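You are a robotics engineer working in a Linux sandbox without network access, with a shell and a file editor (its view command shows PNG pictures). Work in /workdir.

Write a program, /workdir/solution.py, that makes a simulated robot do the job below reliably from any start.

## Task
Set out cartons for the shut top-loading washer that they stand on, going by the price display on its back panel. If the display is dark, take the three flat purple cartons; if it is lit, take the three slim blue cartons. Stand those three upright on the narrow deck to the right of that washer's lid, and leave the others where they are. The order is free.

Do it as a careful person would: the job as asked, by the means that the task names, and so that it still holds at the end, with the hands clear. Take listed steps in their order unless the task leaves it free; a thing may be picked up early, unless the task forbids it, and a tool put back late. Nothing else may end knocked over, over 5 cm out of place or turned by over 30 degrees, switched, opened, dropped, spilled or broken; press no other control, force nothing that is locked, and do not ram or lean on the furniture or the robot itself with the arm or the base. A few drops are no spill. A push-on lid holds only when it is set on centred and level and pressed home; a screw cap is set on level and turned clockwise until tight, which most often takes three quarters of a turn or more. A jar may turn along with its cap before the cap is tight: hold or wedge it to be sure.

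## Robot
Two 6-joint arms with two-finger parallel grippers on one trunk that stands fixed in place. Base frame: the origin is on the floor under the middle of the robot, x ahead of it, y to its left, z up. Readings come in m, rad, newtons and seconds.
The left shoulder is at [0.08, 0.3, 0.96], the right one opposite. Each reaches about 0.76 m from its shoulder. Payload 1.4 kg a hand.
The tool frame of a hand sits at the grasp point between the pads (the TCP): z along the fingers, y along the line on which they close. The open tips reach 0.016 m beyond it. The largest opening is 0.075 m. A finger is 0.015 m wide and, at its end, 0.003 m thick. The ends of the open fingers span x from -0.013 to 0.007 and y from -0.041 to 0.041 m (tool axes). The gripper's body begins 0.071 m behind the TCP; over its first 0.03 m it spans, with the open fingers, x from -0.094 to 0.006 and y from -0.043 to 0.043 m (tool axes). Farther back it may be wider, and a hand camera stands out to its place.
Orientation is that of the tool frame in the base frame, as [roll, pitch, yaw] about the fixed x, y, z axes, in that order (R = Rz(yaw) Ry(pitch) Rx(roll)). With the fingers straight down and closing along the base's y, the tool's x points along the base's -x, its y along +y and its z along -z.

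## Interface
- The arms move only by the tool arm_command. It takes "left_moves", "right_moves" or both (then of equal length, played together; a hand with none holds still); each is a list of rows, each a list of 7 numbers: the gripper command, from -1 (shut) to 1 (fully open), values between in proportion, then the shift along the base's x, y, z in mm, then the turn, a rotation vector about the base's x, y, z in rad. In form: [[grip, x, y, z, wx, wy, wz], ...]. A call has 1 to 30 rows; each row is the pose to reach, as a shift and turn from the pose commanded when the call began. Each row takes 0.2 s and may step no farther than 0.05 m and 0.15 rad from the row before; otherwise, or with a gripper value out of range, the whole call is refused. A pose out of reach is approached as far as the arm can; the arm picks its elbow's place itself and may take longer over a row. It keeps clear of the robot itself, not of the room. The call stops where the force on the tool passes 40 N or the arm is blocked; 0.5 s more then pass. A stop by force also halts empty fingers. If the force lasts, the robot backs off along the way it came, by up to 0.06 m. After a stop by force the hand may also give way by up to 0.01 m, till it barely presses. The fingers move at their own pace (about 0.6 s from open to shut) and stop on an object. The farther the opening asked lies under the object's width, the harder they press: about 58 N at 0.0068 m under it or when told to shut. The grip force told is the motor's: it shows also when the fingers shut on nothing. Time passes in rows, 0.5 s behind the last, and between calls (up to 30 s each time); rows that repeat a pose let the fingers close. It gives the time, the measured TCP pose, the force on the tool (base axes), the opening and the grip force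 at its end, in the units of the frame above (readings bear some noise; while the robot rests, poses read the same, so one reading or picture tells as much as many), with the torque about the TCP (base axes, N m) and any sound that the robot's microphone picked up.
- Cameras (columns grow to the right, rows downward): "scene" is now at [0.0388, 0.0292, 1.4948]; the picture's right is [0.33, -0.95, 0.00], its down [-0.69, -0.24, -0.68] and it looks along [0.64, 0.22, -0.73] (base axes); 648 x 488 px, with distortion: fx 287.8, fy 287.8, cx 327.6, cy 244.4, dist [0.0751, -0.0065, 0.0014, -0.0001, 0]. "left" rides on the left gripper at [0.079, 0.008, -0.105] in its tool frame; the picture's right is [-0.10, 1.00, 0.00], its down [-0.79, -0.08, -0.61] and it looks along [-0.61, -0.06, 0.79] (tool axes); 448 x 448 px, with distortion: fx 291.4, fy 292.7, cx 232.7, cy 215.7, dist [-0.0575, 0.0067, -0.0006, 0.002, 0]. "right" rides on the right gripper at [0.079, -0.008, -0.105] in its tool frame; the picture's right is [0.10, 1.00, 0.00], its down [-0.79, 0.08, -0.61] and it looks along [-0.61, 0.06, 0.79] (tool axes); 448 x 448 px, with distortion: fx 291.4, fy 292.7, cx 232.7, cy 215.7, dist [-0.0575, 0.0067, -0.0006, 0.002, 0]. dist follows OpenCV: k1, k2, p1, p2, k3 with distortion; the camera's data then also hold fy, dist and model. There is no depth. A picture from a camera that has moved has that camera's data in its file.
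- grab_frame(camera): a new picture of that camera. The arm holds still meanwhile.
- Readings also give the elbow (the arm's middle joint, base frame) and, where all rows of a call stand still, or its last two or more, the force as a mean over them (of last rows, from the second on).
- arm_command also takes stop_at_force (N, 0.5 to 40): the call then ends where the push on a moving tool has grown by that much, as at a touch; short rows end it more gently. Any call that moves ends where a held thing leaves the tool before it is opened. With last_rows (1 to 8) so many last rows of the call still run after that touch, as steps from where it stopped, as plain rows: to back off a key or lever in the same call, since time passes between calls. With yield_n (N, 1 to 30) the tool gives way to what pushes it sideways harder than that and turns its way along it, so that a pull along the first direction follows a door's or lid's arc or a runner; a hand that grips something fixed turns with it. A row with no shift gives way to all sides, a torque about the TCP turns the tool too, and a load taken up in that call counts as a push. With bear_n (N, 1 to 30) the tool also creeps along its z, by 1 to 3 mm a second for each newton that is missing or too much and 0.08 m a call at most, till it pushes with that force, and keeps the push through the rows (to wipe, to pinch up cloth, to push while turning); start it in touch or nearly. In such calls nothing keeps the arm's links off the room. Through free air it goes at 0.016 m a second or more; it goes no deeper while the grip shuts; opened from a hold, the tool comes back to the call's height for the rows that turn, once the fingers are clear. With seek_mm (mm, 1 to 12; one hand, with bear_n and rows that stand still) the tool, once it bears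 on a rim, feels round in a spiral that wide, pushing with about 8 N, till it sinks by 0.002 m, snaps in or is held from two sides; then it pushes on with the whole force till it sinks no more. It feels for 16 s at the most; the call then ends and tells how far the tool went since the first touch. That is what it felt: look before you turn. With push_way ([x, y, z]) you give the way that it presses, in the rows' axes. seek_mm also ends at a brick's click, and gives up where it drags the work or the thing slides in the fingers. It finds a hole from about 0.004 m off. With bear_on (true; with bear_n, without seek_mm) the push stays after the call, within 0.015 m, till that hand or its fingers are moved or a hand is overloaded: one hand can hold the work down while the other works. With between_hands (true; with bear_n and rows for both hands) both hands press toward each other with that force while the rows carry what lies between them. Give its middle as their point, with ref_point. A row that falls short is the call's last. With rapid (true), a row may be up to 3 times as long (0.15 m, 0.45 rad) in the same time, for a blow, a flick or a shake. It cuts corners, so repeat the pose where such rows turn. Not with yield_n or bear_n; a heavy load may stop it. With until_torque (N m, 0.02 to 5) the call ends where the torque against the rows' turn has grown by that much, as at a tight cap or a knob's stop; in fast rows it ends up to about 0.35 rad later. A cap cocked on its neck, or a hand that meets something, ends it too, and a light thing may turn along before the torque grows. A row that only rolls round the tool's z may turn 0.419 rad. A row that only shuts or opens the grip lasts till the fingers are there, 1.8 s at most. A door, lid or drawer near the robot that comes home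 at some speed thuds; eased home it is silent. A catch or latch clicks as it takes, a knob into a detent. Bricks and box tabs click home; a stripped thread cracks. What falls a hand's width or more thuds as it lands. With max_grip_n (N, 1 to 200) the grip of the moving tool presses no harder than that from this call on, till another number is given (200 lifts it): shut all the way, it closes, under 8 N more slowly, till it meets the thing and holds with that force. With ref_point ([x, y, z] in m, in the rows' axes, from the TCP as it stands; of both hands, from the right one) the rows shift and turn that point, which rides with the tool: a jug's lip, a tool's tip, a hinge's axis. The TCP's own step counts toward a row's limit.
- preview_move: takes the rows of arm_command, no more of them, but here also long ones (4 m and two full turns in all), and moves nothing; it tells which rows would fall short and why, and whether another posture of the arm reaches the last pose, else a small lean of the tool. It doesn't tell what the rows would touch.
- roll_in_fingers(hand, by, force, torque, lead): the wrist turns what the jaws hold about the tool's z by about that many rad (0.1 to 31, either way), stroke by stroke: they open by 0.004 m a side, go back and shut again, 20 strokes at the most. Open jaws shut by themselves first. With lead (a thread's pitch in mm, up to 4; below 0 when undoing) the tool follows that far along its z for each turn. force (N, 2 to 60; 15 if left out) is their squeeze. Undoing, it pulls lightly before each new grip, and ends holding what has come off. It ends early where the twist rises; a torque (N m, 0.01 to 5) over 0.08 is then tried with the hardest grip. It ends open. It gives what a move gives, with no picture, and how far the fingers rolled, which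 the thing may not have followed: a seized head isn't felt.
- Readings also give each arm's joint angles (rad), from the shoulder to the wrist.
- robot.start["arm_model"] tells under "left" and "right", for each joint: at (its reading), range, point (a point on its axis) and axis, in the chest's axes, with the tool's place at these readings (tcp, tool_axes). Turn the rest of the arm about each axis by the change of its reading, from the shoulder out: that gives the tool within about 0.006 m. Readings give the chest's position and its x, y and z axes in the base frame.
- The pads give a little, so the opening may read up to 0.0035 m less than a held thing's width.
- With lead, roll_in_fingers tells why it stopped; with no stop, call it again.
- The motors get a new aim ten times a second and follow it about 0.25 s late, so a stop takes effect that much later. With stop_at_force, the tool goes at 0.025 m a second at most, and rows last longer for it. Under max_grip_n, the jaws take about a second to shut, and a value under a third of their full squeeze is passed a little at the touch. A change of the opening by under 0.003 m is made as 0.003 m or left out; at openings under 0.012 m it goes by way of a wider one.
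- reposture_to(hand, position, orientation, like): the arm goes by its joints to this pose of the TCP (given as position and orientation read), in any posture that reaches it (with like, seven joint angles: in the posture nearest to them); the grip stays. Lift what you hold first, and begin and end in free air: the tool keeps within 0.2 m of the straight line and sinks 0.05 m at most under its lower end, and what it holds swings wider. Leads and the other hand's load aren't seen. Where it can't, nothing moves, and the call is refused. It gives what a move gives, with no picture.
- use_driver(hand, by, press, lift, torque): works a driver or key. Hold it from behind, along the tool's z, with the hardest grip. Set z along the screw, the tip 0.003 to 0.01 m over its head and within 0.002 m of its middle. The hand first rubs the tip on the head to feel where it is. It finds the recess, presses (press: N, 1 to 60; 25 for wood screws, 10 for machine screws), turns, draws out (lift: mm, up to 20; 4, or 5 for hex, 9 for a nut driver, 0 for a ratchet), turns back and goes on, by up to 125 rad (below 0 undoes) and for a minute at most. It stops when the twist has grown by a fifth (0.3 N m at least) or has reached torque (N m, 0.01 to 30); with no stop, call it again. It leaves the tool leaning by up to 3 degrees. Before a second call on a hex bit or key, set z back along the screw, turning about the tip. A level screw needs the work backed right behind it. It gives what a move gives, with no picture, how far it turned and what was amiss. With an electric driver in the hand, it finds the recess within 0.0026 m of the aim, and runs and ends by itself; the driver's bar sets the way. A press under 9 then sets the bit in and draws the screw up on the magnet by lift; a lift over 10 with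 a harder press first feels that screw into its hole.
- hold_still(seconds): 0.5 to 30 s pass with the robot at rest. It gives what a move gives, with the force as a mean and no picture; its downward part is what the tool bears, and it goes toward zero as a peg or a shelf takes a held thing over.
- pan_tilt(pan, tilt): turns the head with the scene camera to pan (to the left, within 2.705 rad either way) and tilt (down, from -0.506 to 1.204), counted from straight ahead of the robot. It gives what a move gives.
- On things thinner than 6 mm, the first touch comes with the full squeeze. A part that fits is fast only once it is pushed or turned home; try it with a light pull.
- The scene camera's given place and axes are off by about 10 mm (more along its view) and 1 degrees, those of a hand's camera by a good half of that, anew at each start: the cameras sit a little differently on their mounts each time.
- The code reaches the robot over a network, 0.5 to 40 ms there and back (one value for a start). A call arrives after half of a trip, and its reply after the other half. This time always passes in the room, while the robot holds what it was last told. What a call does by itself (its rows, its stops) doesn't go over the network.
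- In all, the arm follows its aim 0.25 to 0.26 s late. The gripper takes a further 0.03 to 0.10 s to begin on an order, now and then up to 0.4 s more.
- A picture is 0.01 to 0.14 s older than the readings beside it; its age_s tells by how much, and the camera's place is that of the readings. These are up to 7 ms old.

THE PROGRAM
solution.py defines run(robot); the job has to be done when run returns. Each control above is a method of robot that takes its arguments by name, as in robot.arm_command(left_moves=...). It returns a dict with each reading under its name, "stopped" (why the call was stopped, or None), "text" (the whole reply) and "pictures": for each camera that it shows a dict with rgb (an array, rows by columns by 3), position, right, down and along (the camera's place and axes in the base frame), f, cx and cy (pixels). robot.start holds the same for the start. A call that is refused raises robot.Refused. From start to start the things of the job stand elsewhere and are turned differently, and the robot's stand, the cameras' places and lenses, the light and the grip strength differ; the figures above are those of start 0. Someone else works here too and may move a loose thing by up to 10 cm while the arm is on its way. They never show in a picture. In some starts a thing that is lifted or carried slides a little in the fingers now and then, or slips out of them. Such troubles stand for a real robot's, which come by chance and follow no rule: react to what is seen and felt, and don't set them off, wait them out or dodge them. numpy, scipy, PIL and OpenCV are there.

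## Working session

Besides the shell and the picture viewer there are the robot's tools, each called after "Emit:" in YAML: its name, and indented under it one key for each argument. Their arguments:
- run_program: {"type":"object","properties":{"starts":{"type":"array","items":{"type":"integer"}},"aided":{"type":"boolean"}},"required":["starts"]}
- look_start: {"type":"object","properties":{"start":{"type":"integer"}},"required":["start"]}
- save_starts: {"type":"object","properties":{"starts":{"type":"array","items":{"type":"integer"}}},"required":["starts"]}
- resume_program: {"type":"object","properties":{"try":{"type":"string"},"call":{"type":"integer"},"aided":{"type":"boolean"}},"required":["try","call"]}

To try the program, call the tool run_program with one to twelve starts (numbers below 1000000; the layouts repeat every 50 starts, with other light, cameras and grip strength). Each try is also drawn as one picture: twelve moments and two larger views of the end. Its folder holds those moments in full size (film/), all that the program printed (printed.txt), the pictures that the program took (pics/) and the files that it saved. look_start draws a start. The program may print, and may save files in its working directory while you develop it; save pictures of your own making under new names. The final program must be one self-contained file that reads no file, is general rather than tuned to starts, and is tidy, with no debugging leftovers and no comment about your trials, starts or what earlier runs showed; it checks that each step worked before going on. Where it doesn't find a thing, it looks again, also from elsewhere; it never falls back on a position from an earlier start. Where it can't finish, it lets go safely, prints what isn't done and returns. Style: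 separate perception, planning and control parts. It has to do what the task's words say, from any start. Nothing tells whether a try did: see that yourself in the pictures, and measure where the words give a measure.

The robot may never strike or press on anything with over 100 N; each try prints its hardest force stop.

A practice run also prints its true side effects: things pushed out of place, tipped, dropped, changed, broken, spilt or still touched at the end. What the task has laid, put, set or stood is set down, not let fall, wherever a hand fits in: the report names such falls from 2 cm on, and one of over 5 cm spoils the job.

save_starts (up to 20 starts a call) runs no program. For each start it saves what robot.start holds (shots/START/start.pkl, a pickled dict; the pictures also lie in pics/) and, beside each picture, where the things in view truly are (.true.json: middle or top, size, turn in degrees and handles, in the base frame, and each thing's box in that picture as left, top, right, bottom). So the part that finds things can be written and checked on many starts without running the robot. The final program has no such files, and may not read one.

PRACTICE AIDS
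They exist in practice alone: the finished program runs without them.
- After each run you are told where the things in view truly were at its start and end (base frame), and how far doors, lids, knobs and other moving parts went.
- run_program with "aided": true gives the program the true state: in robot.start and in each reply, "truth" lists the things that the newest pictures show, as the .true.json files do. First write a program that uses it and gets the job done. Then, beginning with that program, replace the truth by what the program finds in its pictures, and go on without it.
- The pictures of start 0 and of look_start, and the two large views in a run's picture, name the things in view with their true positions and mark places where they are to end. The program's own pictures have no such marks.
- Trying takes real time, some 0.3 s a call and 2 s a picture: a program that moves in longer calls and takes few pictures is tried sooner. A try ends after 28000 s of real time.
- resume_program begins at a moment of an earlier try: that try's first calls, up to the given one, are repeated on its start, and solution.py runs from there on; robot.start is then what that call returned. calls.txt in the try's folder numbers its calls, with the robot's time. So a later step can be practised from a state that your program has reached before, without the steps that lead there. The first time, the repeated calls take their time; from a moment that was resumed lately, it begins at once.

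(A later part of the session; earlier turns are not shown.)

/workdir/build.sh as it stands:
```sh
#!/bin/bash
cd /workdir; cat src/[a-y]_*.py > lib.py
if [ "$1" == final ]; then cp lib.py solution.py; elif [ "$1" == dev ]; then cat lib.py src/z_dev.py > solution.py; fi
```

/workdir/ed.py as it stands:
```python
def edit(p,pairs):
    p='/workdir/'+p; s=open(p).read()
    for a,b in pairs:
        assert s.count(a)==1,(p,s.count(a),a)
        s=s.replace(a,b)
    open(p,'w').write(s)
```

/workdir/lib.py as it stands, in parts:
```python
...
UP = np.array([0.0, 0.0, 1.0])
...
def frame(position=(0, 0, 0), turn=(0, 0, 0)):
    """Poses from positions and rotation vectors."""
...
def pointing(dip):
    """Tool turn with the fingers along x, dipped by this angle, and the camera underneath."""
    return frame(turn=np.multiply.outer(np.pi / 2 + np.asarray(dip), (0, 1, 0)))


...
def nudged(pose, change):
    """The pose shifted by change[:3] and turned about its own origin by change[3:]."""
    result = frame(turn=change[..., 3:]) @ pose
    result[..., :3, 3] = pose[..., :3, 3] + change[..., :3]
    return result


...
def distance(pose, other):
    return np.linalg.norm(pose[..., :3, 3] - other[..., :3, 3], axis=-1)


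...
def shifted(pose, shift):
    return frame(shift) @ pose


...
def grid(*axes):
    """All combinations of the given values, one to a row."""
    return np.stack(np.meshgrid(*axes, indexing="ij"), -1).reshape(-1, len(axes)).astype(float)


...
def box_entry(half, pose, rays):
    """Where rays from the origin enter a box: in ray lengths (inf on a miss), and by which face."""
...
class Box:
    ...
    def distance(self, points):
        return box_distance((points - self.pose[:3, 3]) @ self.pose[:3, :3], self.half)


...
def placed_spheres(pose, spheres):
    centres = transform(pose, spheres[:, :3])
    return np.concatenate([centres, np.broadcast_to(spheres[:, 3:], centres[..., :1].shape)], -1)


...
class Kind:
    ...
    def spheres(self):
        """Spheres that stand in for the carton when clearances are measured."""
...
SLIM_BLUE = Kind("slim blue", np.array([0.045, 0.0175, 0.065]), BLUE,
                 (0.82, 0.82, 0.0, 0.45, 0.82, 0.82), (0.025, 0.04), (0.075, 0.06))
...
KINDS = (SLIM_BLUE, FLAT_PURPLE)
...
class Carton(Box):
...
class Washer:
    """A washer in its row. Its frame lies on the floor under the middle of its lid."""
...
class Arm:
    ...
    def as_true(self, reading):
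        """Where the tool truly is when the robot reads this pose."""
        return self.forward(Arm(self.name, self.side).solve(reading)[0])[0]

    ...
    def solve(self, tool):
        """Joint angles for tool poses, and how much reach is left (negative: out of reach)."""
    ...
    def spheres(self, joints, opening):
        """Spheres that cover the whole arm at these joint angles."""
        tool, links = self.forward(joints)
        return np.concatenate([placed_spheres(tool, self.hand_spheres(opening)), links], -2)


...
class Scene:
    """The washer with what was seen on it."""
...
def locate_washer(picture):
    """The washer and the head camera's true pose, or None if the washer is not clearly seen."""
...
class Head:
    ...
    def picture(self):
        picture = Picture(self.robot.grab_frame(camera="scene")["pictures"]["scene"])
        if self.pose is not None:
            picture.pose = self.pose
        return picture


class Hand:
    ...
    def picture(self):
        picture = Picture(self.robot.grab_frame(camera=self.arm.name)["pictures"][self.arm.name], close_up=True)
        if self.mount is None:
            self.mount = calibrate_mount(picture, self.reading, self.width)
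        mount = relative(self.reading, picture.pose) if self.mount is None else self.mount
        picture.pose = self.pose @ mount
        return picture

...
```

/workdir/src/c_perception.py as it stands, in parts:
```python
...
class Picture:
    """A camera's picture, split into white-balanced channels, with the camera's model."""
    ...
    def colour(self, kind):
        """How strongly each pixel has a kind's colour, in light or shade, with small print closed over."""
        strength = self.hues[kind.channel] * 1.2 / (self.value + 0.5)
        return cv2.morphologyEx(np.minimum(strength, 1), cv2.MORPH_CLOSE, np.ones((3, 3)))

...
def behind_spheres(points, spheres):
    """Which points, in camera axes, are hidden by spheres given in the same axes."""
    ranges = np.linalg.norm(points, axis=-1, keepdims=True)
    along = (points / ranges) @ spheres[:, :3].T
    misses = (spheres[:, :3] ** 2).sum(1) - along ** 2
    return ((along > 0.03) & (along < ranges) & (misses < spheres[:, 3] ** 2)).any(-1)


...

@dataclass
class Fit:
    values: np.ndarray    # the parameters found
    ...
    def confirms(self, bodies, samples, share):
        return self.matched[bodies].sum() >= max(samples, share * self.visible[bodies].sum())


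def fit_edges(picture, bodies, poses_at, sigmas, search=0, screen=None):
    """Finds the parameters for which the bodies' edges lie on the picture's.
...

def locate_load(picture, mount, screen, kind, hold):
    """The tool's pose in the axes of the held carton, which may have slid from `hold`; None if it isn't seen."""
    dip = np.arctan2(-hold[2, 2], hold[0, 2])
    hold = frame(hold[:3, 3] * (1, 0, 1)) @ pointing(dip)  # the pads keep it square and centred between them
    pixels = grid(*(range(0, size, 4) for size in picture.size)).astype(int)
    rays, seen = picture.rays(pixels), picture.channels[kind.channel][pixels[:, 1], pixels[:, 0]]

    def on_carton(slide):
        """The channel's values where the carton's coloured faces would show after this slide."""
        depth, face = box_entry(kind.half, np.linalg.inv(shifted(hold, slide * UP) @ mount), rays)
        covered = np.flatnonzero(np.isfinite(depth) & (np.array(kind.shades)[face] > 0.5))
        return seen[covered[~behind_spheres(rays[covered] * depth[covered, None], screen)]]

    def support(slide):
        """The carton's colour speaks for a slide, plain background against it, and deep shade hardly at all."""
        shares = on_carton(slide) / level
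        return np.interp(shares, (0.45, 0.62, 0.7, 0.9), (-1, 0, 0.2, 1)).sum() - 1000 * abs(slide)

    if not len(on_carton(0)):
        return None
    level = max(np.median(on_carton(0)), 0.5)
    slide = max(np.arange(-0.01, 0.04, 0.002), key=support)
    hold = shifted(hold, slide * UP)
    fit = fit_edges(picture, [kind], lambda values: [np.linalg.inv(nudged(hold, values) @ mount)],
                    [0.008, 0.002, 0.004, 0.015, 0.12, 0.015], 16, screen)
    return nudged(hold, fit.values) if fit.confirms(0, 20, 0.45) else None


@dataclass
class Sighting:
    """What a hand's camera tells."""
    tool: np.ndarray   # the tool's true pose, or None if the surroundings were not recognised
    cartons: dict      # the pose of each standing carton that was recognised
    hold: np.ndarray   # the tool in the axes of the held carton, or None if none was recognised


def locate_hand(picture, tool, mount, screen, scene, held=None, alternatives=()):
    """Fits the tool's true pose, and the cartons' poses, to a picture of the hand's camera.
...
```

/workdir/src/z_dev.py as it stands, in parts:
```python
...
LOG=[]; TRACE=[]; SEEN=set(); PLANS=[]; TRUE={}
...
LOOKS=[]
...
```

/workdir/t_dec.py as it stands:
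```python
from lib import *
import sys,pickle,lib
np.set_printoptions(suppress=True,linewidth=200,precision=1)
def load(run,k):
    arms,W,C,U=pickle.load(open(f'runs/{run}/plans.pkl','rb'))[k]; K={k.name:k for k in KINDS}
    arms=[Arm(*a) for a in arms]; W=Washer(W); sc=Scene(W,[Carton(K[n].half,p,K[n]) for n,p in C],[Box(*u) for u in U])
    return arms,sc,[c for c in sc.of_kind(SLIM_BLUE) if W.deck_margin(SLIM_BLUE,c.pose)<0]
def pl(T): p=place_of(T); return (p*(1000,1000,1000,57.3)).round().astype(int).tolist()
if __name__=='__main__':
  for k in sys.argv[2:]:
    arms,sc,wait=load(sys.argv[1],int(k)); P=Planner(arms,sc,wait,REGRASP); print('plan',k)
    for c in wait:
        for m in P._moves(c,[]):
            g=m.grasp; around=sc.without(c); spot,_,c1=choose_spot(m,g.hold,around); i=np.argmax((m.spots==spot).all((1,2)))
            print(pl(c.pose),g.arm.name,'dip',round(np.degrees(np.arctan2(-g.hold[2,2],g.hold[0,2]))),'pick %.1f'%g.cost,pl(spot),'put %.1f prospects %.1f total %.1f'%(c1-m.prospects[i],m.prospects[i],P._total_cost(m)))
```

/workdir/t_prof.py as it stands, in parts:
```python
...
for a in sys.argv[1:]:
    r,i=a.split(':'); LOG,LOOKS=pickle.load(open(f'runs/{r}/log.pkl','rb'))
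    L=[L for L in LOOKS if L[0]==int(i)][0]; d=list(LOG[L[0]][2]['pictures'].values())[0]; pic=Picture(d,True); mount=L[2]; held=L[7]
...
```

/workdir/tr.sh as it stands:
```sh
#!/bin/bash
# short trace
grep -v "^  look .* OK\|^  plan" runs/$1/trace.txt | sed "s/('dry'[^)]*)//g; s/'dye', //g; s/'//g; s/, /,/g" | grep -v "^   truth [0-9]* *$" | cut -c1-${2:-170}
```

```bash
cd /workdir && ./tr.sh 016_start36 | cut -c1-200; echo; ./tr.sh 016_start41 | cut -c1-200
```

```text
   truth 0 (556,90,984,52,0) (704,128,984,-87,0) (580,183,984,-1,0)
survey 7 [[558,91,984]54,[702,127,984]-86,[583,182,984]-1] 5 margins []
survey 14 [[558,91,984]54,[702,127,984]-87,[583,182,984]-1] 5 margins []
MOVE right [558,91,984]54 dip 10 skew 0 open 0.075  cost 0.9 to deck
  fingers 26 0 -> 0.0342 [544,74,1026]53
   truth 29 (555,92,1002,53,0)
  est 29 [555,92,1004]53 tilt [-0. -0.] hold [-20.  -0.  41.] w 0.0342
   truth 32 (551,-10,1000,45,1)
  est 32 [553,-12,1005]45 tilt [-1.  0.] hold [-21.  -0.  40.] w 0.0342
   truth 35 (647,-68,991,29,1)
  est 35 [649,-72,995]30 tilt [-0.  1.] hold [-20.   0.  41.] w 0.0342
   truth 38 (755,-113,993,15,1)
  est 38 [757,-115,996]15 tilt [ 2. -0.] hold [-15.  -1.  45.] w 0.0342
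  lowered 44 [745,-122,1021]15 F [1.7,1.5,-1.1,1.4,-1.5]
   truth 45 (759,-117,974,14,1)
  fingers 46 0.06 -> 0.0603 [745,-122,1021]15
   truth 49 (758,-117,973,15,0)
survey 49 [[763,-117,973]18,[702,127,984]-87,[584,182,984]-1] 5 margins [26]
MOVE left [584,182,984]-1 dip 20 skew 0 open 0.075  cost 0.1 to deck
  fingers 59 0 -> 0.0342 [561,180,1011]-1
   truth 62 (580,181,999,-1,1)
  est 62 [581,178,1000]-1 tilt [ 0. -1.] hold [-20.   1.  27.] w 0.0342
   truth 65 (579,85,997,-7,2)
  est 65 [580,82,998]-7 tilt [-1.  1.] hold [-20.   1.  26.] w 0.0342
   truth 68 (596,-15,995,-18,1)
  est 68 [596,-15,995]-18 tilt [0. 0.] hold [-19.   0.  28.] w 0.0342
   truth 71 (618,-117,995,-30,3)
  est 71 [620,-123,995]-30 tilt [-4.  1.] hold [-19.   1.  27.] w 0.0342
  lowered 77 [603,-114,1002]-30 F [0.0,0.8,1.0,3.0,-0.3]
   truth 78 (616,-119,974,-30,2)
  fingers 79 0.06 -> 0.06 [603,-113,1002]-30
   truth 82 (617,-120,973,-30,0)
survey 82 [[620,-123,973]-30,[761,-118,973]17,[702,128,984]-88] 6 margins [19,28]
MOVE left [702,128,984]-88 dip 10 skew 30 open 0.075  cost 12.6 to deck
  fingers 93 0 -> 0.0351 [702,146,1021]-57
   truth 95 (715,125,996,-60,3) 
  est 95 [717,122,995]-57 tilt [ 0. -2.] hold [-24.  -1.  38.] w 0.0351
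  CUT SHORT
  est 96 [718,122,994]-57 tilt [ 0. -2.] hold [-24.  -1.  38.] w 0.0351
   truth 98 (668,138,998,-60,2)
  est 98 [668,136,1000]-57 tilt [-1. -1.] hold [-24.  -1.  37.] w 0.0351
  lowered 105 [658,156,1023]-56 F [0.3,-1.9,1.8,2.1,0.9]
   truth 106 (672,139,984,-59,1)
  fingers 107 0.06 -> 0.0594 [658,156,1022]-56
   truth 110 (673,140,984,-59,0)
survey 110 [[620,-123,973]-30,[761,-118,973]17,[672,139,984]-54] 5 margins [19,28]
MOVE left [672,139,984]-54 dip 20 skew 5 open 0.075  cost 1.7 to deck
  fingers 121 0 -> 0.0348 [661,156,1009]-52
   truth 124 (674,140,1000,-56,0)
  est 124 [676,142,1001]-53 tilt [1. 0.] hold [-19.  -1.  25.] w 0.0348
   truth 125 (675,140,1001,-56,0)
   truth 127 (607,65,999,-62,1)
  est 127 [609,62,999]-60 tilt [-0. -0.] hold [-19.  -1.  25.] w 0.0348
   truth 130 (542,-19,996,-69,2)
  est 130 [543,-19,998]-67 tilt [-1. -0.] hold [-19.  -1.  24.] w 0.0348
   truth 133 (496,-117,995,-77,2)
  est 133 [497,-118,996]-75 tilt [-0. -0.] hold [-18.  -1.  25.] w 0.0348
  lowered 140 [494,-105,998]-75 F [0.7,1.5,1.5,2.8,-0.8]
   truth 141 (498,-121,973,-77,1)
  fingers 142 0.06 -> 0.0597 [494,-105,999]-75
   truth 145 (498,-121,973,-77,0)
survey 145 [[498,-122,973]-74,[618,-122,973]-30,[761,-118,973]17] 6 margins [10,21,28]

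   truth 0 (468,86,984,-103,0) (578,148,984,76,0) (519,340,984,-155,0)   
survey 7 [[468,86,984]-104,[578,148,984]77,[520,341,984]-155] 6 margins []
survey 14 [[468,86,984]-104,[578,148,984]77,[520,341,984]-155] 6 margins []
MOVE right [578,148,984]77 dip 10 skew 0 open 0.06  cost 4.2 to deck
  fingers 27 0 -> 0.0343 [575,129,1022]76
   truth 30 (577,147,998,76,1)
  est 30 [579,151,1001]76 tilt [-0. -0.] hold [-21.  -0.  35.] w 0.0343
   truth 33 (575,42,985,59,1)
  est 33 [579,39,986]59 tilt [1. 1.] hold [-18.   0.  55.] w 0.0343
  CUT SHORT
  est 34 [579,37,986]59 tilt [1. 1.] hold [-17.   0.  55.] w 0.0343
   truth 38 (577,67,994,58,1)
  est 38 [580,64,995]58 tilt [ 1. -1.] hold [-14.  -0.  61.] w 0.0343
  lowered 44 [572,58,1046]59 F [1.0,1.7,1.8,1.8,-0.9]
   truth 45 (577,74,984,58,0)
  fingers 46 0.06 -> 0.0602 [572,58,1046]59
survey 49 [[577,75,984]59,[468,86,984]-104,[520,341,984]-155] 6 margins []
MOVE right [577,75,984]59 dip 20 skew 0 open 0.06  cost 3.3 to deck
  fingers 59 0 -> 0.0343 [567,57,1007]58
   truth 62 (577,76,1001,58,0)
  est 62 [579,78,1004]59 tilt [-0. -0.] hold [-21.  -0.  21.] w 0.0343
   truth 65 (609,1,984,46,1)
  est 65 [586,-26,966]46 tilt [-5.  1.] hold [-27.  -2.  60.] w 0.034
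  CUT SHORT
  est 66 [589,-23,967]46 tilt [-8.  1.] hold [-34.  -2.  57.] w 0.034
   truth 70 (600,-39,1003,47,4)
  est 70 [607,-38,1000]46 tilt [ 5. -1.] hold [-55.  -0.  60.] w 0.0343
  lowered 78 [548,-95,1027]46 F [1.3,3.0,1.9,1.9,0.3]
   truth 79 (581,-56,973,47,0)
  fingers 80 0.06 -> 0.0602 [548,-96,1027]46
survey 83 [[581,-57,973]48,[468,86,984]-104,[520,341,984]-155] 6 margins []
MOVE right [581,-57,973]48 dip 20 skew 0 open 0.075 up cost 0.4 to deck
  fingers 93 0 -> 0.034 [569,-73,993]47
   truth 96 (580,-55,999,47,0)
  est 96 [584,-56,999]48 tilt [-0. -0.] hold [-21.  -0.  19.] w 0.034
   truth 99 (639,-63,999,31,1)
  est 99 [645,-62,998]31 tilt [-0. -0.] hold [-21.  -0.  19.] w 0.034
   truth 102 (701,-70,998,15,1)
  est 102 [705,-70,998]15 tilt [-0.  0.] hold [-20.  -0.  20.] w 0.034
  lowered 108 [691,-75,993]15 F [0.3,0.6,1.5,3.3,-1.0]
   truth 109 (706,-69,973,15,1)
  fingers 110 0.06 -> 0.0602 [690,-75,993]15
   truth 113 (705,-68,973,15,0)
survey 113 [[708,-69,973]16,[468,86,984]-104,[520,341,984]-155] 6 margins [29]
MOVE right [468,86,984]-104 dip 30 skew 0 open 0.075  cost 0.1 to deck
  fingers 124 0 -> 0.0346 [464,65,1008]75
   truth 127 (470,87,1003,-103,0)
  est 127 [469,88,1004]76 tilt [0. 0.] hold [-21.   0.  23.] w 0.0346
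   truth 130 (495,38,994,-123,2)
  est 130 [497,37,996]57 tilt [-2. -0.] hold [-21.  -0.  26.] w 0.034
   truth 133 (517,-3,993,-142,2)
  est 133 [520,-3,995]38 tilt [-2.  0.] hold [-22.  -0.  29.] w 0.034
   truth 136 (537,-40,999,-161,1)
  est 136 [540,-39,1000]19 tilt [-0.  0.] hold [-21.  -0.  29.] w 0.034
   truth 139 (561,-77,992,-180,3)
  est 139 [566,-77,991]0 tilt [-2. -0.] hold [-21.  -0.  34.] w 0.034
  lowered 146 [550,-79,1006]0 F [-1.1,2.8,0.9,3.5,0.0]
   truth 147 (567,-79,973,-180,0)
  fingers 148 0.06 -> 0.0602 [550,-79,1006]0
   truth 151 (568,-79,973,-180,0)
survey 151 [[569,-79,973]0,[707,-69,973]16,[520,341,984]-155] 6 margins [33,30]
MOVE left [520,341,984]-155 dip 30 skew 0 open 0.075  cost 0.0 to deck
  fingers 161 0 -> 0.034 [504,330,1009]25
   truth 164 (520,337,1000,-155,0)
  est 164 [524,340,999]25 tilt [-0. -0.] hold [-20.   1.  25.] w 0.034
   truth 167 (525,256,984,-172,0)
  est 167 [527,255,986]7 tilt [ 3. -0.] hold [-16.   1.  44.] w 0.0343
  CUT SHORT
  est 168 [527,255,986]7 tilt [ 3. -0.] hold [-16.   1.  43.] w 0.0343
  lowered 172 [532,253,1032]6 F [-3.7,4.0,4.1,-0.1]
   truth 173 (543,251,984,-174,0)
  fingers 174 0.06 -> 0.0602 [532,253,1032]6
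   truth 177 (543,250,984,-174,0)
survey 177 [[569,-79,973]0,[707,-69,973]16,[545,251,984]6] 6 margins [33,30]
MOVE left [545,251,984]6 dip 30 skew 0 open 0.075  cost 0.1 to deck
  fingers 187 0 -> 0.034 [526,247,1011]6
   truth 190 (543,248,1000,-174,0)
  est 190 [546,249,1000]6 tilt [ 1. -0.] hold [-18.   0.  26.] w 0.034
   truth 191 (544,248,1001,-174,0)
   truth 193 (534,169,997,168,2)
  est 193 [537,169,997]-12 tilt [-0.  0.] hold [-18.   0.  26.] w 0.034
   truth 196 (515,101,997,149,3)
  est 196 [517,98,997]-31 tilt [-0. -0.] hold [-17.   0.  26.] w 0.034
   truth 199 (491,49,1001,130,3)
  est 199 [492,50,1003]-51 tilt [-0. -1.] hold [-16.  -0.  27.] w 0.034
   truth 202 (467,-11,997,110,4)
  est 202 [466,-6,994]-71 tilt [-10.   1.] hold [-15.   0.  28.] w 0.034
   truth 206 (448,-73,1002,91,5)
  est 206 [447,-78,1004]-89 tilt [ 6. -3.] hold [-19.   0.  26.] w 0.034
  lowered 213 [452,-54,1001]-90 F [1.8,0.9,3.9,6.5,0.0]
   truth 214 (451,-69,973,90,1)
  fingers 215 0.06 -> 0.0602 [452,-54,1001]-90
   truth 218 (452,-69,973,90,0)
survey 218 [[568,-79,973]0,[452,-70,973]92,[707,-69,973]16] 6 margins [33,14,30]
```

```bash
cd /workdir && export OMP_NUM_THREADS=1; cat t_load.py; cat looks.py; python looks.py 016_start41 62 65 66 70
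```

```text
from looks import *
import glob,time
np.set_printoptions(suppress=True,linewidth=200,precision=1)
for r in sorted(glob.glob(sys.argv[1])):
    LOG,LOOKS=pickle.load(open(r+'/log.pkl','rb')); out=r[5:]
    for L in LOOKS:
        if L[7] is None: continue
        d,pic,sc,h,res=redo(LOG,L)
        if res.hold is None: out+=f' | {L[0]} None'; continue
        e=(difference(res.hold,np.linalg.inv(h.pose))*np.repeat((1000,57.3),3)).round().astype(int)
        c=(res.tool if res.tool is not None else L[1])@np.linalg.inv(res.hold)
        T=[t for t in LOG[L[0]][2].get('truth',[]) if 'dye' in t['name']]
        t=min(T,key=lambda t:np.linalg.norm(t['centre']-c[:3,3]),default=None)
        dz=1000*(c[2,3]-t["centre"][2]) if t else 0
        if abs(dz)>5 or abs(e[2])>5: out+=f' | {L[0]} s{e[2]} e{dz:.0f}'
    print(out)
# python looks.py run idx... : draws the fitted models on the hand pictures
from lib import *
import sys,pickle,lib
def overlay(pic,rgb,bodies,poses,screen=None,S=1):
    im=cv2.resize(np.ascontiguousarray(rgb[...,::-1]),None,fx=S,fy=S,interpolation=cv2.INTER_CUBIC)
    im=(255*(im/255.)**0.7).astype(np.uint8)
    sm,ow=visible_edges(pic,bodies,np.array(poses),screen)
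    px=pic.project(transform(np.array(poses)[ow],sm[:,None,:3])[:,0])
    for p,o in zip(px,ow): cv2.circle(im,tuple(int(v) for v in (p+.5)*S),1,(0,0,255) if o<len(bodies)-1 else (0,255,255),-1)
    return im
def redo(LOG,L):
    i,tool,mount,screen,W,C,doubt,held=L
    d=list(LOG[i][2]['pictures'].values())[0]; pic=Picture(d,True)
    K={k.name:k for k in KINDS}
    sc=Scene(Washer(W),[Carton(K[n].half,p,K[n],*w) for n,p,*w in C],[])
    h=None if held is None else Carton(SLIM_BLUE.half,held,SLIM_BLUE)
    return d,pic,sc,h,locate_hand(pic,tool,mount,screen,sc,h)
if __name__=='__main__':
    LOG,LOOKS=pickle.load(open(f'runs/{sys.argv[1]}/log.pkl','rb')); ims=[]
    for L in LOOKS:
        if str(L[0]) not in sys.argv[2:]: continue
        d,pic,sc,h,r=redo(LOG,L); i,tool,mount,screen=L[:4]
        T=r.tool if r.tool is not None else tool
        bodies=[Washer,*[c.kind for c in sc.cartons]]; poses=[relative(T@mount,p) for p in [sc.washer.pose,*[r.cartons.get(c,c.pose) for c in sc.cartons]]]
        if h: bodies.append(h.kind); poses.append(relative(mount,np.linalg.inv(r.hold) if r.hold is not None else h.pose))
        im=overlay(pic,d['rgb'],bodies,poses,placed_spheres(np.linalg.inv(mount),screen))
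        cv2.putText(im,str(i),(5,20),0,.6,(255,255,255),2); ims.append(im)
    while len(ims)%3 and len(ims)>3: ims.append(0*ims[0])
    cv2.imwrite('w/looks.png',np.vstack([np.hstack(ims[k:k+3]) for k in range(0,len(ims),3)]))
```

View /workdir/w/looks.png

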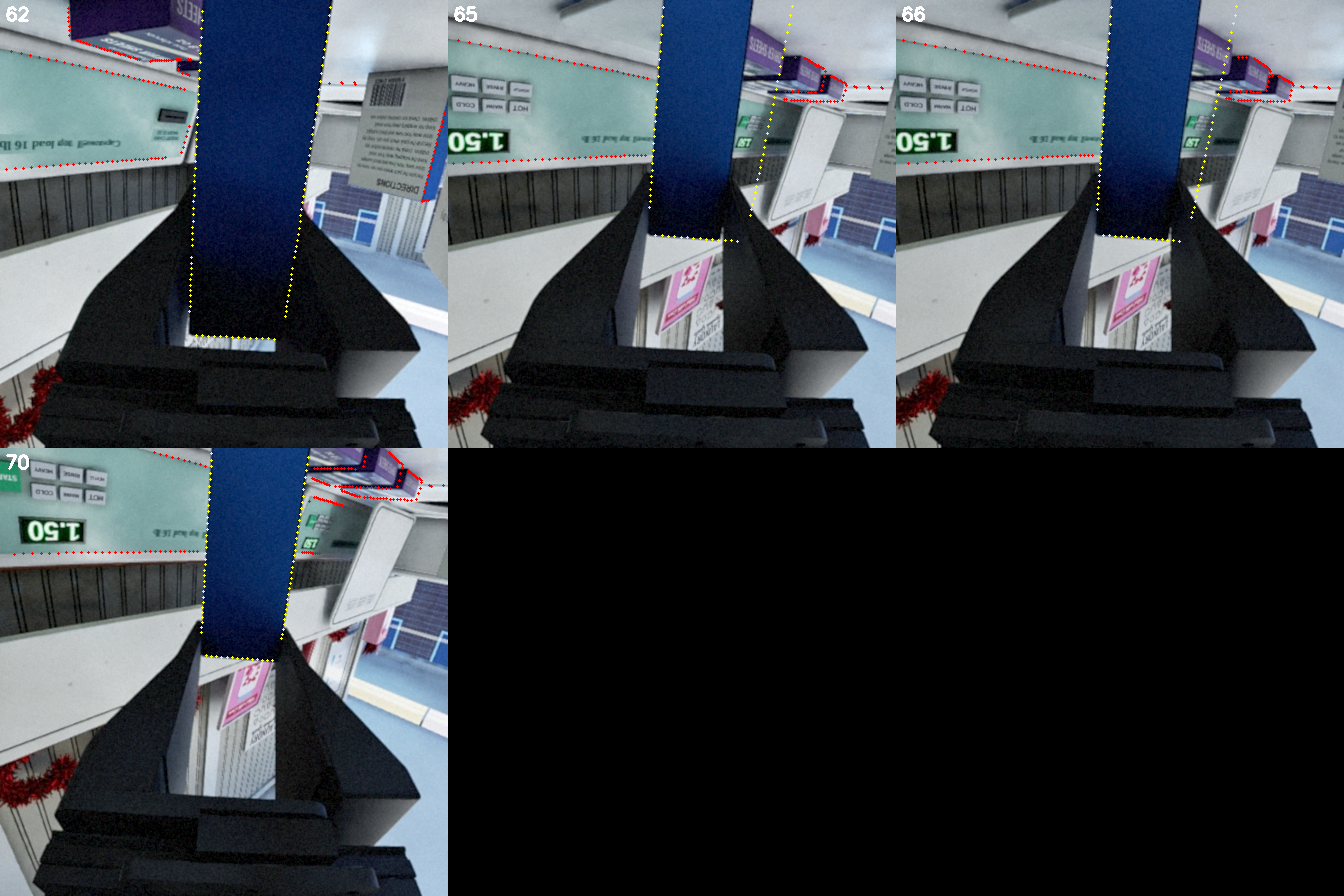

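```bash
cd /workdir && export OMP_NUM_THREADS=1; cp lib.py lib_old.py; python - <<'E'
from ed import edit
edit('src/c_perception.py',[
("""        depth, face = box_entry(kind.half, np.linalg.inv(shifted(hold, slide * UP) @ mount), rays)
""","""        depth, face = box_entry(kind.half, np.linalg.inv(shifted(hold, slide) @ mount), rays)
"""),
("""        return np.interp(shares, (0.45, 0.62, 0.7, 0.9), (-1, 0, 0.2, 1)).sum() - 1000 * abs(slide)

    if not len(on_carton(0)):
        return None
    level = max(np.median(on_carton(0)), 0.5)
    slide = max(np.arange(-0.01, 0.04, 0.002), key=support)
    hold = shifted(hold, slide * UP)
""","""        return np.interp(shares, (0.45, 0.62, 0.7, 0.9), (-1, 0, 0.2, 1)).sum() - np.abs(slide) @ (3000, 0, 1000)

    unmoved = on_carton(np.zeros(3))
    if not len(unmoved):
        return None
    level = max(np.median(unmoved), 0.5)
    slide = max(grid(np.arange(-0.048, 0.049, 0.008), (0,), np.arange(-0.012, 0.04, 0.006)), key=support)
    hold = shifted(hold, max(slide + grid((-0.004, 0, 0.004), (0,), np.arange(-4, 5, 2) / 1000), key=support))
"""),
])
E
./build.sh dev
cat > t_load2.py <<'E'
# compares locate_load of lib and lib_old against truth
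import lib,lib_old,pickle,sys,glob,time,numpy as np
from lib import *
rows=[]
for r in sorted(sum([glob.glob(a) for a in sys.argv[1:]],[])):
    try: LOG,LOOKS=pickle.load(open(r+'/log.pkl','rb'))
    except Exception: continue
    for L in LOOKS:
        if len(L)<8 or L[7] is None: continue
        i,tool,mount,screen,W,C,doubt,held=L
        d=list(LOG[i][2]['pictures'].values())[0]
        T=[t for t in LOG[i][2].get('truth',[]) if 'dye' in t['name']]
        sc_=placed_spheres(np.linalg.inv(mount),screen); res=[]
        for m in (lib_old,lib):
            pic=m.Picture(d,True); t0=time.time(); h=m.locate_load(pic,mount,sc_,m.SLIM_BLUE,np.linalg.inv(held)); res.append(h)
        dt=time.time()-t0
        a,b=res
        if (a is None)!=(b is None) or (a is not None and distance(a,b)>.003):
            K={k.name:k for k in KINDS}
            sc=Scene(Washer(W),[Carton(K[n].half,p,K[n],*w) for n,p,*w in C],[])
            s=locate_hand(Picture(d,True),tool,mount,screen,sc,Carton(SLIM_BLUE.half,held,SLIM_BLUE)); tl=tool if s.tool is None else s.tool
            out=f'{r[5:]} {i}'
            lid=[t for t in LOG[0][2].get('truth',[]) if t['name']=='washer five lid']
            sh=W[:3,3]-np.array([*lid[0]['centre'][:2],0]) if lid else 0
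            for h in res:
                if h is None: out+=' None'; continue
                c=(tl@np.linalg.inv(h))[:3,3]-sh; t=min(T,key=lambda t:np.linalg.norm(t['centre']-c),default=None)
                out+=f" hold{(1000*h[:3,3]).round().astype(int).tolist()} err{(1000*(c-t['centre'])).round().astype(int).tolist() if t else '?'}"
            print(out,flush=True)
        rows.append(dt)
print(len(rows),np.mean(rows))
E
(python t_load2.py 'runs/013*' 'runs/014*' > w/l1.txt 2>&1 &); python t_load2.py 'runs/015*' 'runs/016*'; sleep 10; cat w/l1.txt
```

```text
015_start17 29 hold[-20, -1, 45] err[5, -3, -1] hold[8, -2, 61] err[-16, -22, -18]
015_start17 30 hold[-19, -1, 45] err[5, 1, -1] hold[8, -2, 61] err[-16, -18, -18]
015_start20 143 hold[-16, 1, 18] err[-3, -1, 9] hold[-15, 1, 25] err[-4, -1, 2]
015_start24 93 hold[-22, -1, 22] err[4, 2, 1] hold[-22, -2, 15] err[5, 2, 8]
015_start27 65 hold[-16, 0, 25] err[0, 2, 2] hold[-11, 1, 26] err[-3, 3, 2]
015_start27 106 hold[-19, 1, 25] err[0, -5, -1] hold[3, 3, 33] err[-15, 10, -9]
015_start29 37 hold[-20, -1, 33] err[3, 1, 3] hold[-16, -1, 36] err[2, 1, 2]
015_start29 106 hold[-15, 0, 30] err[-1, -1, 0] hold[21, 3, 12] err[-34, 16, 18]
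015_start33 30 hold[-19, 0, 24] err[-4, 0, 0] hold[-18, 0, 11] err[-4, 1, 14]
015_start33 33 hold[-18, 0, 25] err[-6, -2, -1] hold[-17, 0, 4] err[-6, -3, 20]
015_start33 36 hold[-18, 0, 17] err[-3, -2, 9] hold[-18, 0, 3] err[-4, -2, 23]
015_start39 65 hold[-20, 0, 28] err[6, 1, 2] hold[19, -2, 24] err[-31, -8, 6]
016_start17 29 hold[-21, -1, 28] err[4, -2, 3] hold[6, -2, 48] err[-16, -18, -17]
016_start21 127 hold[-20, 1, 16] err[-3, 0, 6] hold[-20, 1, 2] err[-3, 0, 20]
016_start35 117 hold[-6, 1, 28] err[-4, 2, 0] hold[-8, 1, 7] err[-5, 3, 20]
016_start35 121 hold[-3, -3, 32] err[-2, 11, -4] hold[-3, -3, 10] err[-1, 9, 18]
016_start38 34 hold[-18, 0, 44] err[18, 11, 11] hold[-2, -1, 54] err[4, 1, 1]
016_start38 35 hold[-2, -1, 44] err[5, 1, 10] hold[-2, -1, 54] err[5, 1, 0]
016_start38 59 hold[-21, 0, 34] err[0, -6, 3] hold[-3, 2, 49] err[-10, 7, -11]
016_start41 65 hold[-27, -2, 60] err[-23, -29, -20] hold[-61, 0, 46] err[7, -1, -1]
016_start41 66 hold[-34, -2, 57] err[-20, -25, -18] hold[-62, 0, 45] err[7, 1, -1]
016_start41 199 hold[-16, 0, 27] err[2, -2, 1] hold[-2, 2, 30] err[-7, 6, -2]
016_start45 101 hold[-20, 1, 24] err[1, 1, 0] hold[-20, 1, 4] err[1, 1, 20]
016_start45 104 hold[-19, 1, 19] err[2, -1, 5] hold[-19, 1, 5] err[2, -1, 19]
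016_start45 110 hold[-18, 1, 25] err[0, -1, 1] hold[-19, 1, 5] err[1, -1, 20]
016_start46 67 hold[-21, 1, 25] err[2, 1, 0] hold[6, 3, 15] err[-24, 0, 11]
343 0.23413379685871802
013_start10 97 hold[-18, 1, 44] err[3, 1, 0] hold[-13, 0, 43] err[2, 1, 2]
013_start10 106 hold[-8, 1, 49] err[0, 2, 6] hold[8, 3, 51] err[-12, 12, 3]
013_start11 36 hold[-18, 1, 24] err[1, 1, -2] hold[2, 2, 13] err[-18, -1, 10]
013_start14 134 hold[-19, 1, 22] err[1, -4, 0] hold[-18, 1, -4] err[2, -4, 25]
013_start14 136 hold[-19, 1, 22] err[1, -1, 1] hold[-18, 1, 6] err[1, 0, 16]
013_start8 112 hold[-19, 0, 21] err[-1, -1, 2] hold[-20, 0, 17] err[0, -1, 5]
014_start17 29 hold[-14, -1, 42] err[4, -3, 1] hold[5, -2, 54] err[-11, -16, -11]
014_start23 68 hold[-19, -1, 24] err[3, 5, 0] hold[-18, -2, 2] err[3, 5, 22]
014_start23 71 hold[-21, -1, 23] err[3, 3, 1] hold[-2, 1, 16] err[-15, 7, 9]
014_start23 75 hold[-19, -2, 18] err[0, -1, 9] hold[-22, -1, 15] err[2, -2, 11]
014_start23 109 hold[-20, 1, 24] err[1, -3, 1] hold[-20, 1, 3] err[1, -2, 22]
014_start28 28 hold[-19, -1, 25] err[-2, 4, 1] hold[-10, 2, 33] err[-2, -5, -7]
014_start28 116 hold[-24, 1, 25] err[0, -6, 0] hold[-3, 2, 35] err[-11, 5, -9]
314 0.23914230021701496
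```

```bash
cd /workdir && export OMP_NUM_THREADS=1; python - <<'E'
import re
s=open('src/c_perception.py').read()
a=s.index('def locate_load('); b=s.index('@dataclass\nclass Sighting')
s=s[:a]+'''def locate_load(picture, mount, screen, kind, hold):
    """The tool's pose in the axes of the held carton, which may have slid from `hold`; None if it isn't seen.

    A slide along the carton's length is believed only if its edges then fit clearly better.
    """
    dip = np.arctan2(-hold[2, 2], hold[0, 2])
    hold = frame(hold[:3, 3] * (1, 0, 1)) @ pointing(dip)  # the pads keep it square and centred between them
    pixels = grid(*(range(0, size, 4) for size in picture.size)).astype(int)
    rays, seen = picture.rays(pixels), picture.channels[kind.channel][pixels[:, 1], pixels[:, 0]]

    def on_carton(along, down):
        """The channel's values where the carton's coloured faces would show after this slide."""
        depth, face = box_entry(kind.half, np.linalg.inv(shifted(hold, (along, 0, down)) @ mount), rays)
        covered = np.flatnonzero(np.isfinite(depth) & (np.array(kind.shades)[face] > 0.5))
        return seen[covered[~behind_spheres(rays[covered] * depth[covered, None], screen)]]

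    def support(along, down):
        """The carton's colour speaks for a slide, plain background against it, and deep shade hardly at all."""
        shares = on_carton(along, down) / level
        return np.interp(shares, (0.45, 0.62, 0.7, 0.9), (-1, 0, 0.2, 1)).sum() - 1000 * abs(down)

    def fitted(along):
        down = max(np.arange(-0.01, 0.04, 0.002), key=lambda down: support(along, down))
        guess = shifted(hold, (along, 0, down))
        fit = fit_edges(picture, [kind], lambda values: [np.linalg.inv(nudged(guess, values) @ mount)],
                        [0.008, 0.002, 0.004, 0.015, 0.12, 0.015], 16, screen)
        return nudged(guess, fit.values), fit, fit.matched[0] - 0.6 * fit.visible[0] - 15 * bool(along)

    if not len(on_carton(0, 0)):
        return None
    level = max(np.median(on_carton(0, 0)), 0.5)
    found, best, _ = max(map(fitted, (0, -0.02, -0.04, 0.02)), key=lambda option: option[2])
    return found if best.confirms(0, 20, 0.45) else None


'''+s[b:]
open('src/c_perception.py','w').write(s)
E
./build.sh dev
(python t_load2.py 'runs/013*' 'runs/014*' > w/l1.txt 2>&1 &); python t_load2.py 'runs/015*' 'runs/016*'; sleep 10; cat w/l1.txt
```

```text
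015_start33 40 hold[-19, 0, 2] err[-1, -1, 24] hold[-20, 0, 24] err[-1, 0, 1]
016_start36 71 hold[-19, 1, 27] err[1, -3, 2] hold[0, -4, 42] err[-12, 9, -11]
016_start38 34 hold[-18, 0, 44] err[18, 11, 11] hold[-2, -1, 54] err[4, 1, 1]
016_start41 65 hold[-27, -2, 60] err[-23, -29, -20] hold[-61, 0, 46] err[7, -1, -1]
016_start41 66 hold[-34, -2, 57] err[-20, -25, -18] hold[-61, 0, 46] err[7, 1, 0]
343 0.23840466185144363
014_start39 330 hold[-18, 0, 24] err[-1, 3, 6] hold[-20, 0, 26] err[-1, 3, 3]
014_start39 479 hold[-20, 0, 26] err[3, -2, 2] hold[-19, 0, 22] err[2, -1, 6]
314 0.23728060722351074
```

```bash
cd /workdir && export OMP_NUM_THREADS=1; cat > t_l3.py <<'E'
import lib,pickle,sys
from lib import *
f0=lib.fit_edges; F=[]
def fe(*a,**k): r=f0(*a,**k); F.append(r); return r
lib.fit_edges=fe
for a in sys.argv[1:]:
    r,k=a.split(':'); LOG,LOOKS=pickle.load(open(f'runs/{r}/log.pkl','rb'))
    L=[L for L in LOOKS if L[0]==int(k)][0]; i,tool,mount,screen,W,C,doubt,held=L
    d=list(LOG[i][2]['pictures'].values())[0]; F.clear()
    h=lib.locate_load(Picture(d,True),mount,placed_spheres(np.linalg.inv(mount),screen),SLIM_BLUE,np.linalg.inv(held))
    print(a,[(f'{f.matched[0]}/{f.visible[0]}',(f.values*np.repeat((1000,57.3),3)).round().astype(int).tolist()) for f in F])
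E
python t_l3.py 015_start33:40 016_start36:71 016_start38:34 016_start41:65 016_start41:66 014_start39:330 014_start39:479; python looks.py 016_start36 68 71; cp w/looks.png w/a.png;  python looks.py 015_start33 36 40; python -c "
import cv2,numpy as np
cv2.imwrite('w/looks.png',np.vstack([cv2.imread('w/a.png'),cv2.imread('w/looks.png')]))"
```

```text
015_start33:40 [('70/121', [-1, 0, -7, 0, -1, 0]), ('86/110', [19, 0, 5, 0, -1, 0]), ('35/103', [3, -3, 0, 0, -2, 0]), ('80/117', [-21, 0, 0, 0, -1, 0])]
016_start36:71 [('73/110', [0, 1, 0, 0, -3, 0]), ('57/117', [19, 0, 0, 0, -3, 0]), ('10/105', [9, -4, 0, 0, -2, 0]), ('78/90', [-1, -4, -2, 1, 1, 0])]
016_start38:34 [('50/92', [1, 0, -1, -1, 2, 0]), ('52/102', [0, 1, 0, -1, 2, 0]), ('49/103', [1, 2, 0, -1, 2, 0]), ('75/78', [-2, -1, -1, -1, 0, 0])]
016_start41:65 [('39/72', [-6, -2, 1, 0, -6, 0]), ('86/94', [-19, 0, -7, 0, 1, 0]), ('85/94', [0, 0, 1, 0, 0, 0]), ('37/74', [-14, -3, 0, -1, -15, 0])]
016_start41:66 [('41/75', [-6, -2, -3, -1, -3, 0]), ('82/94', [-14, 0, -4, 0, 7, 0]), ('70/89', [5, 0, 3, 0, 6, 0]), ('45/62', [-9, -3, 2, -1, -11, 1])]
014_start39:330 [('117/194', [2, 0, -3, 0, 5, 1]), ('160/189', [19, 0, -1, 0, 1, 1]), ('105/176', [2, -1, -1, 0, 1, 0]), ('165/190', [-20, 0, -1, 0, 1, 0])]
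014_start39:479 [('121/189', [-1, 0, 0, 0, 1, 1]), ('111/182', [19, 0, 0, 0, 2, 1]), ('43/115', [1, -2, 0, 0, 1, 0]), ('106/124', [-20, 0, -4, 0, 3, 0])]
```

View /workdir/w/looks.png

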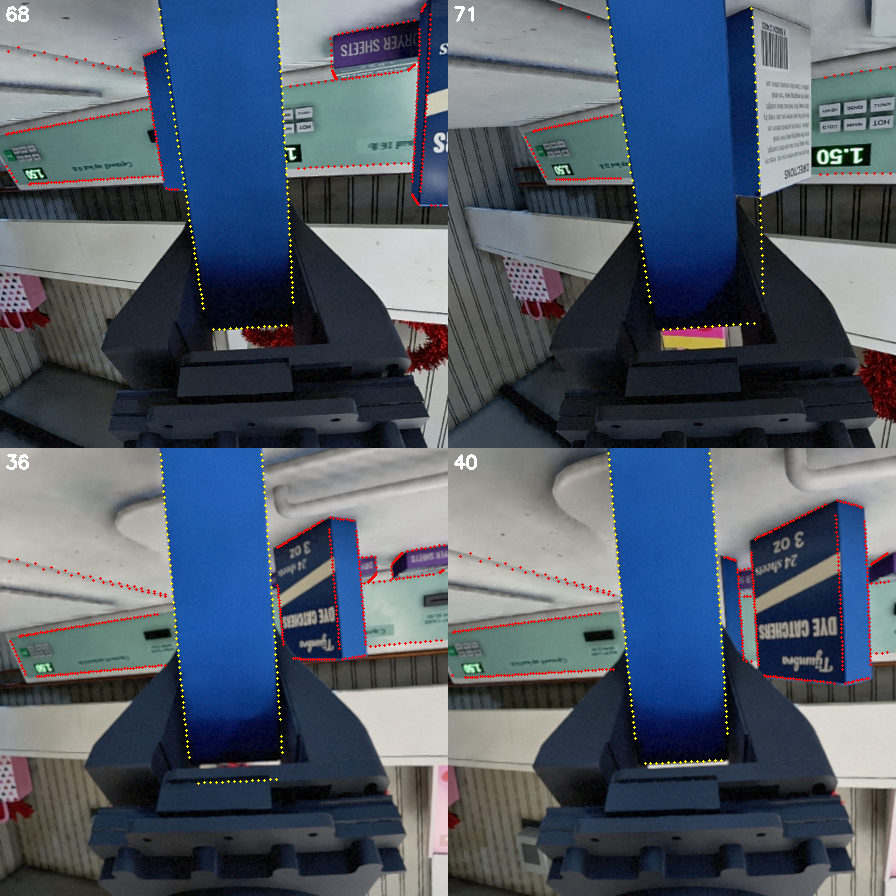

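```bash
cd /workdir && export OMP_NUM_THREADS=1; python - <<'E'
from ed import edit
edit('src/c_perception.py',[
("""        return nudged(guess, fit.values), fit, fit.matched[0] - 0.6 * fit.visible[0] - 15 * bool(along)
""","""        handicap = 15 * bool(along) + 3000 * abs(fit.values[1])
        return nudged(guess, fit.values), fit, fit.matched[0] - 0.6 * fit.visible[0] - handicap
""")])
E
./build.sh dev
(python t_load2.py 'runs/012*' 'runs/013*' 'runs/014*' > w/l1.txt 2>&1 &); python t_load2.py 'runs/015*' 'runs/016*'; sleep 30; cat w/l1.txt
cat > t_chg.py <<'E'
import pickle,sys
from lib import *
LOG,LOOKS=pickle.load(open(f'runs/{sys.argv[1]}/log.pkl','rb'))
a,b=[LOG[int(k)][2]['pictures']['scene'] for k in sys.argv[2:4]]
A,B=Picture(a),Picture(b)
ch=np.max([np.abs(A.colour(k)-B.colour(k)) for k in KINDS],axis=0); m=cv2.erode(ch,np.ones((3,3)))>.4
im=b['rgb'].copy(); im[m]=(255,0,0)
out=np.hstack([x[100:380,170:480] for x in (a['rgb'],b['rgb'],im)])
cv2.imwrite('w/chg.png',cv2.resize(out[...,::-1],None,fx=1.6,fy=1.6))
E
python t_chg.py 016_start35 46 56
```

```text
015_start33 40 hold[-19, 0, 2] err[-1, -1, 24] hold[-20, 0, 24] err[-1, 0, 1]
016_start38 34 hold[-18, 0, 44] err[18, 11, 11] hold[-2, -1, 54] err[4, 1, 1]
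016_start41 65 hold[-27, -2, 60] err[-23, -29, -20] hold[-61, 0, 46] err[7, -1, -1]
016_start41 66 hold[-34, -2, 57] err[-20, -25, -18] hold[-61, 0, 46] err[7, 1, 0]
343 0.24736316975629713
012_start40 25 hold[-14, -1, 39] err[-11, 4, 1] hold[-17, 1, 40] err[-9, 2, 0]
014_start39 330 hold[-18, 0, 24] err[-1, 3, 6] hold[-20, 0, 26] err[-1, 3, 3]
014_start39 479 hold[-20, 0, 26] err[3, -2, 2] hold[-19, 0, 22] err[2, -1, 6]
372 0.2485310435295105
```

View /workdir/w/chg.png

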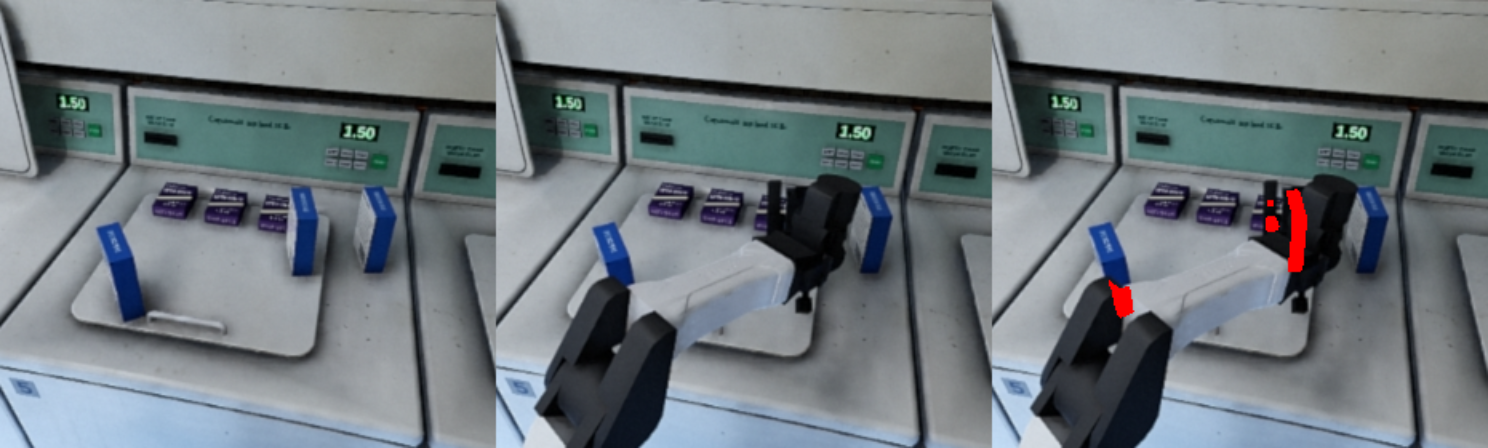

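```bash
cd /workdir && export OMP_NUM_THREADS=1; cat > t_chg2.py <<'E'
import pickle,sys
from lib import *
from t_dec import load
LOG,LOOKS=pickle.load(open('runs/016_start35/log.pkl','rb'))
arms,sc,_=load('016_start35',2)
rep=LOG[56][2]; B=Picture(rep['pictures']['scene']); A=Picture(LOG[46][2]['pictures']['scene'])
W,pose=locate_washer(A); B.pose=pose
arm=arms[0]; rd=frame(rep['left_position'],Rotation.from_euler('xyz',rep['left_orientation']).as_rotvec())
sp=arm.spheres(arm.solve(arm.as_true(rd))[0],.075); print(sp[-8:],rep['left_elbow'])
px=grid(range(648),range(488)).astype(int); m=behind_spheres(2*B.rays(px),placed_spheres(np.linalg.inv(pose),sp+(0,0,0,.025)))
im=rep['pictures']['scene']['rgb'].copy(); q=px[m]; im[q[:,1],q[:,0],0]=200
cv2.imwrite('w/chg.png',cv2.resize(im[100:488,100:500,::-1],None,fx=1.6,fy=1.6))
E
python t_chg2.py
```

```text
Traceback (most recent call last):
  File "/workdir/t_chg2.py", line 8, in <module>
    arm=arms[0]; rd=frame(rep['left_position'],Rotation.from_euler('xyz',rep['left_orientation']).as_rotvec())
                          ~~~^^^^^^^^^^^^^^^^^
KeyError: 'left_position'
```

View /workdir/w/chg.png

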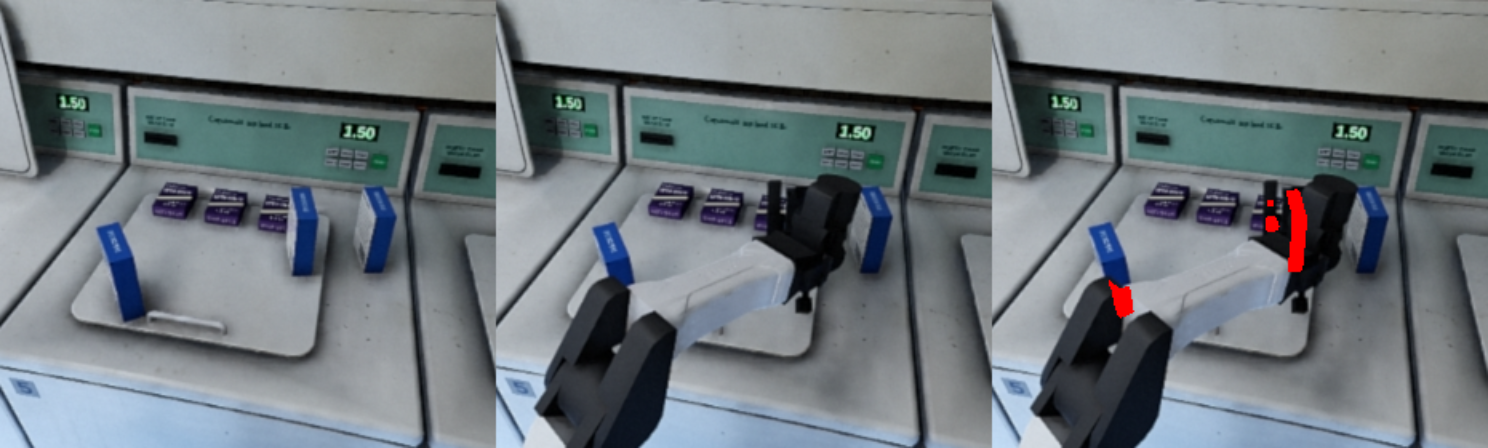

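```bash
cd /workdir && export OMP_NUM_THREADS=1; sed -i "s/rep\['left_/LOG[55][2]['left_/g" t_chg2.py; python t_chg2.py
```

```text
[[0.3 0.2 1.1 0.1]
 [0.3 0.2 1.1 0.1]
 [0.3 0.1 1.1 0. ]
 [0.4 0.1 1.1 0. ]
 [0.4 0.1 1.1 0. ]
 [0.5 0.1 1.1 0. ]
 [0.5 0.  1.1 0. ]
 [0.5 0.  1.2 0. ]] [0.2497, 0.183, 1.1282]
```

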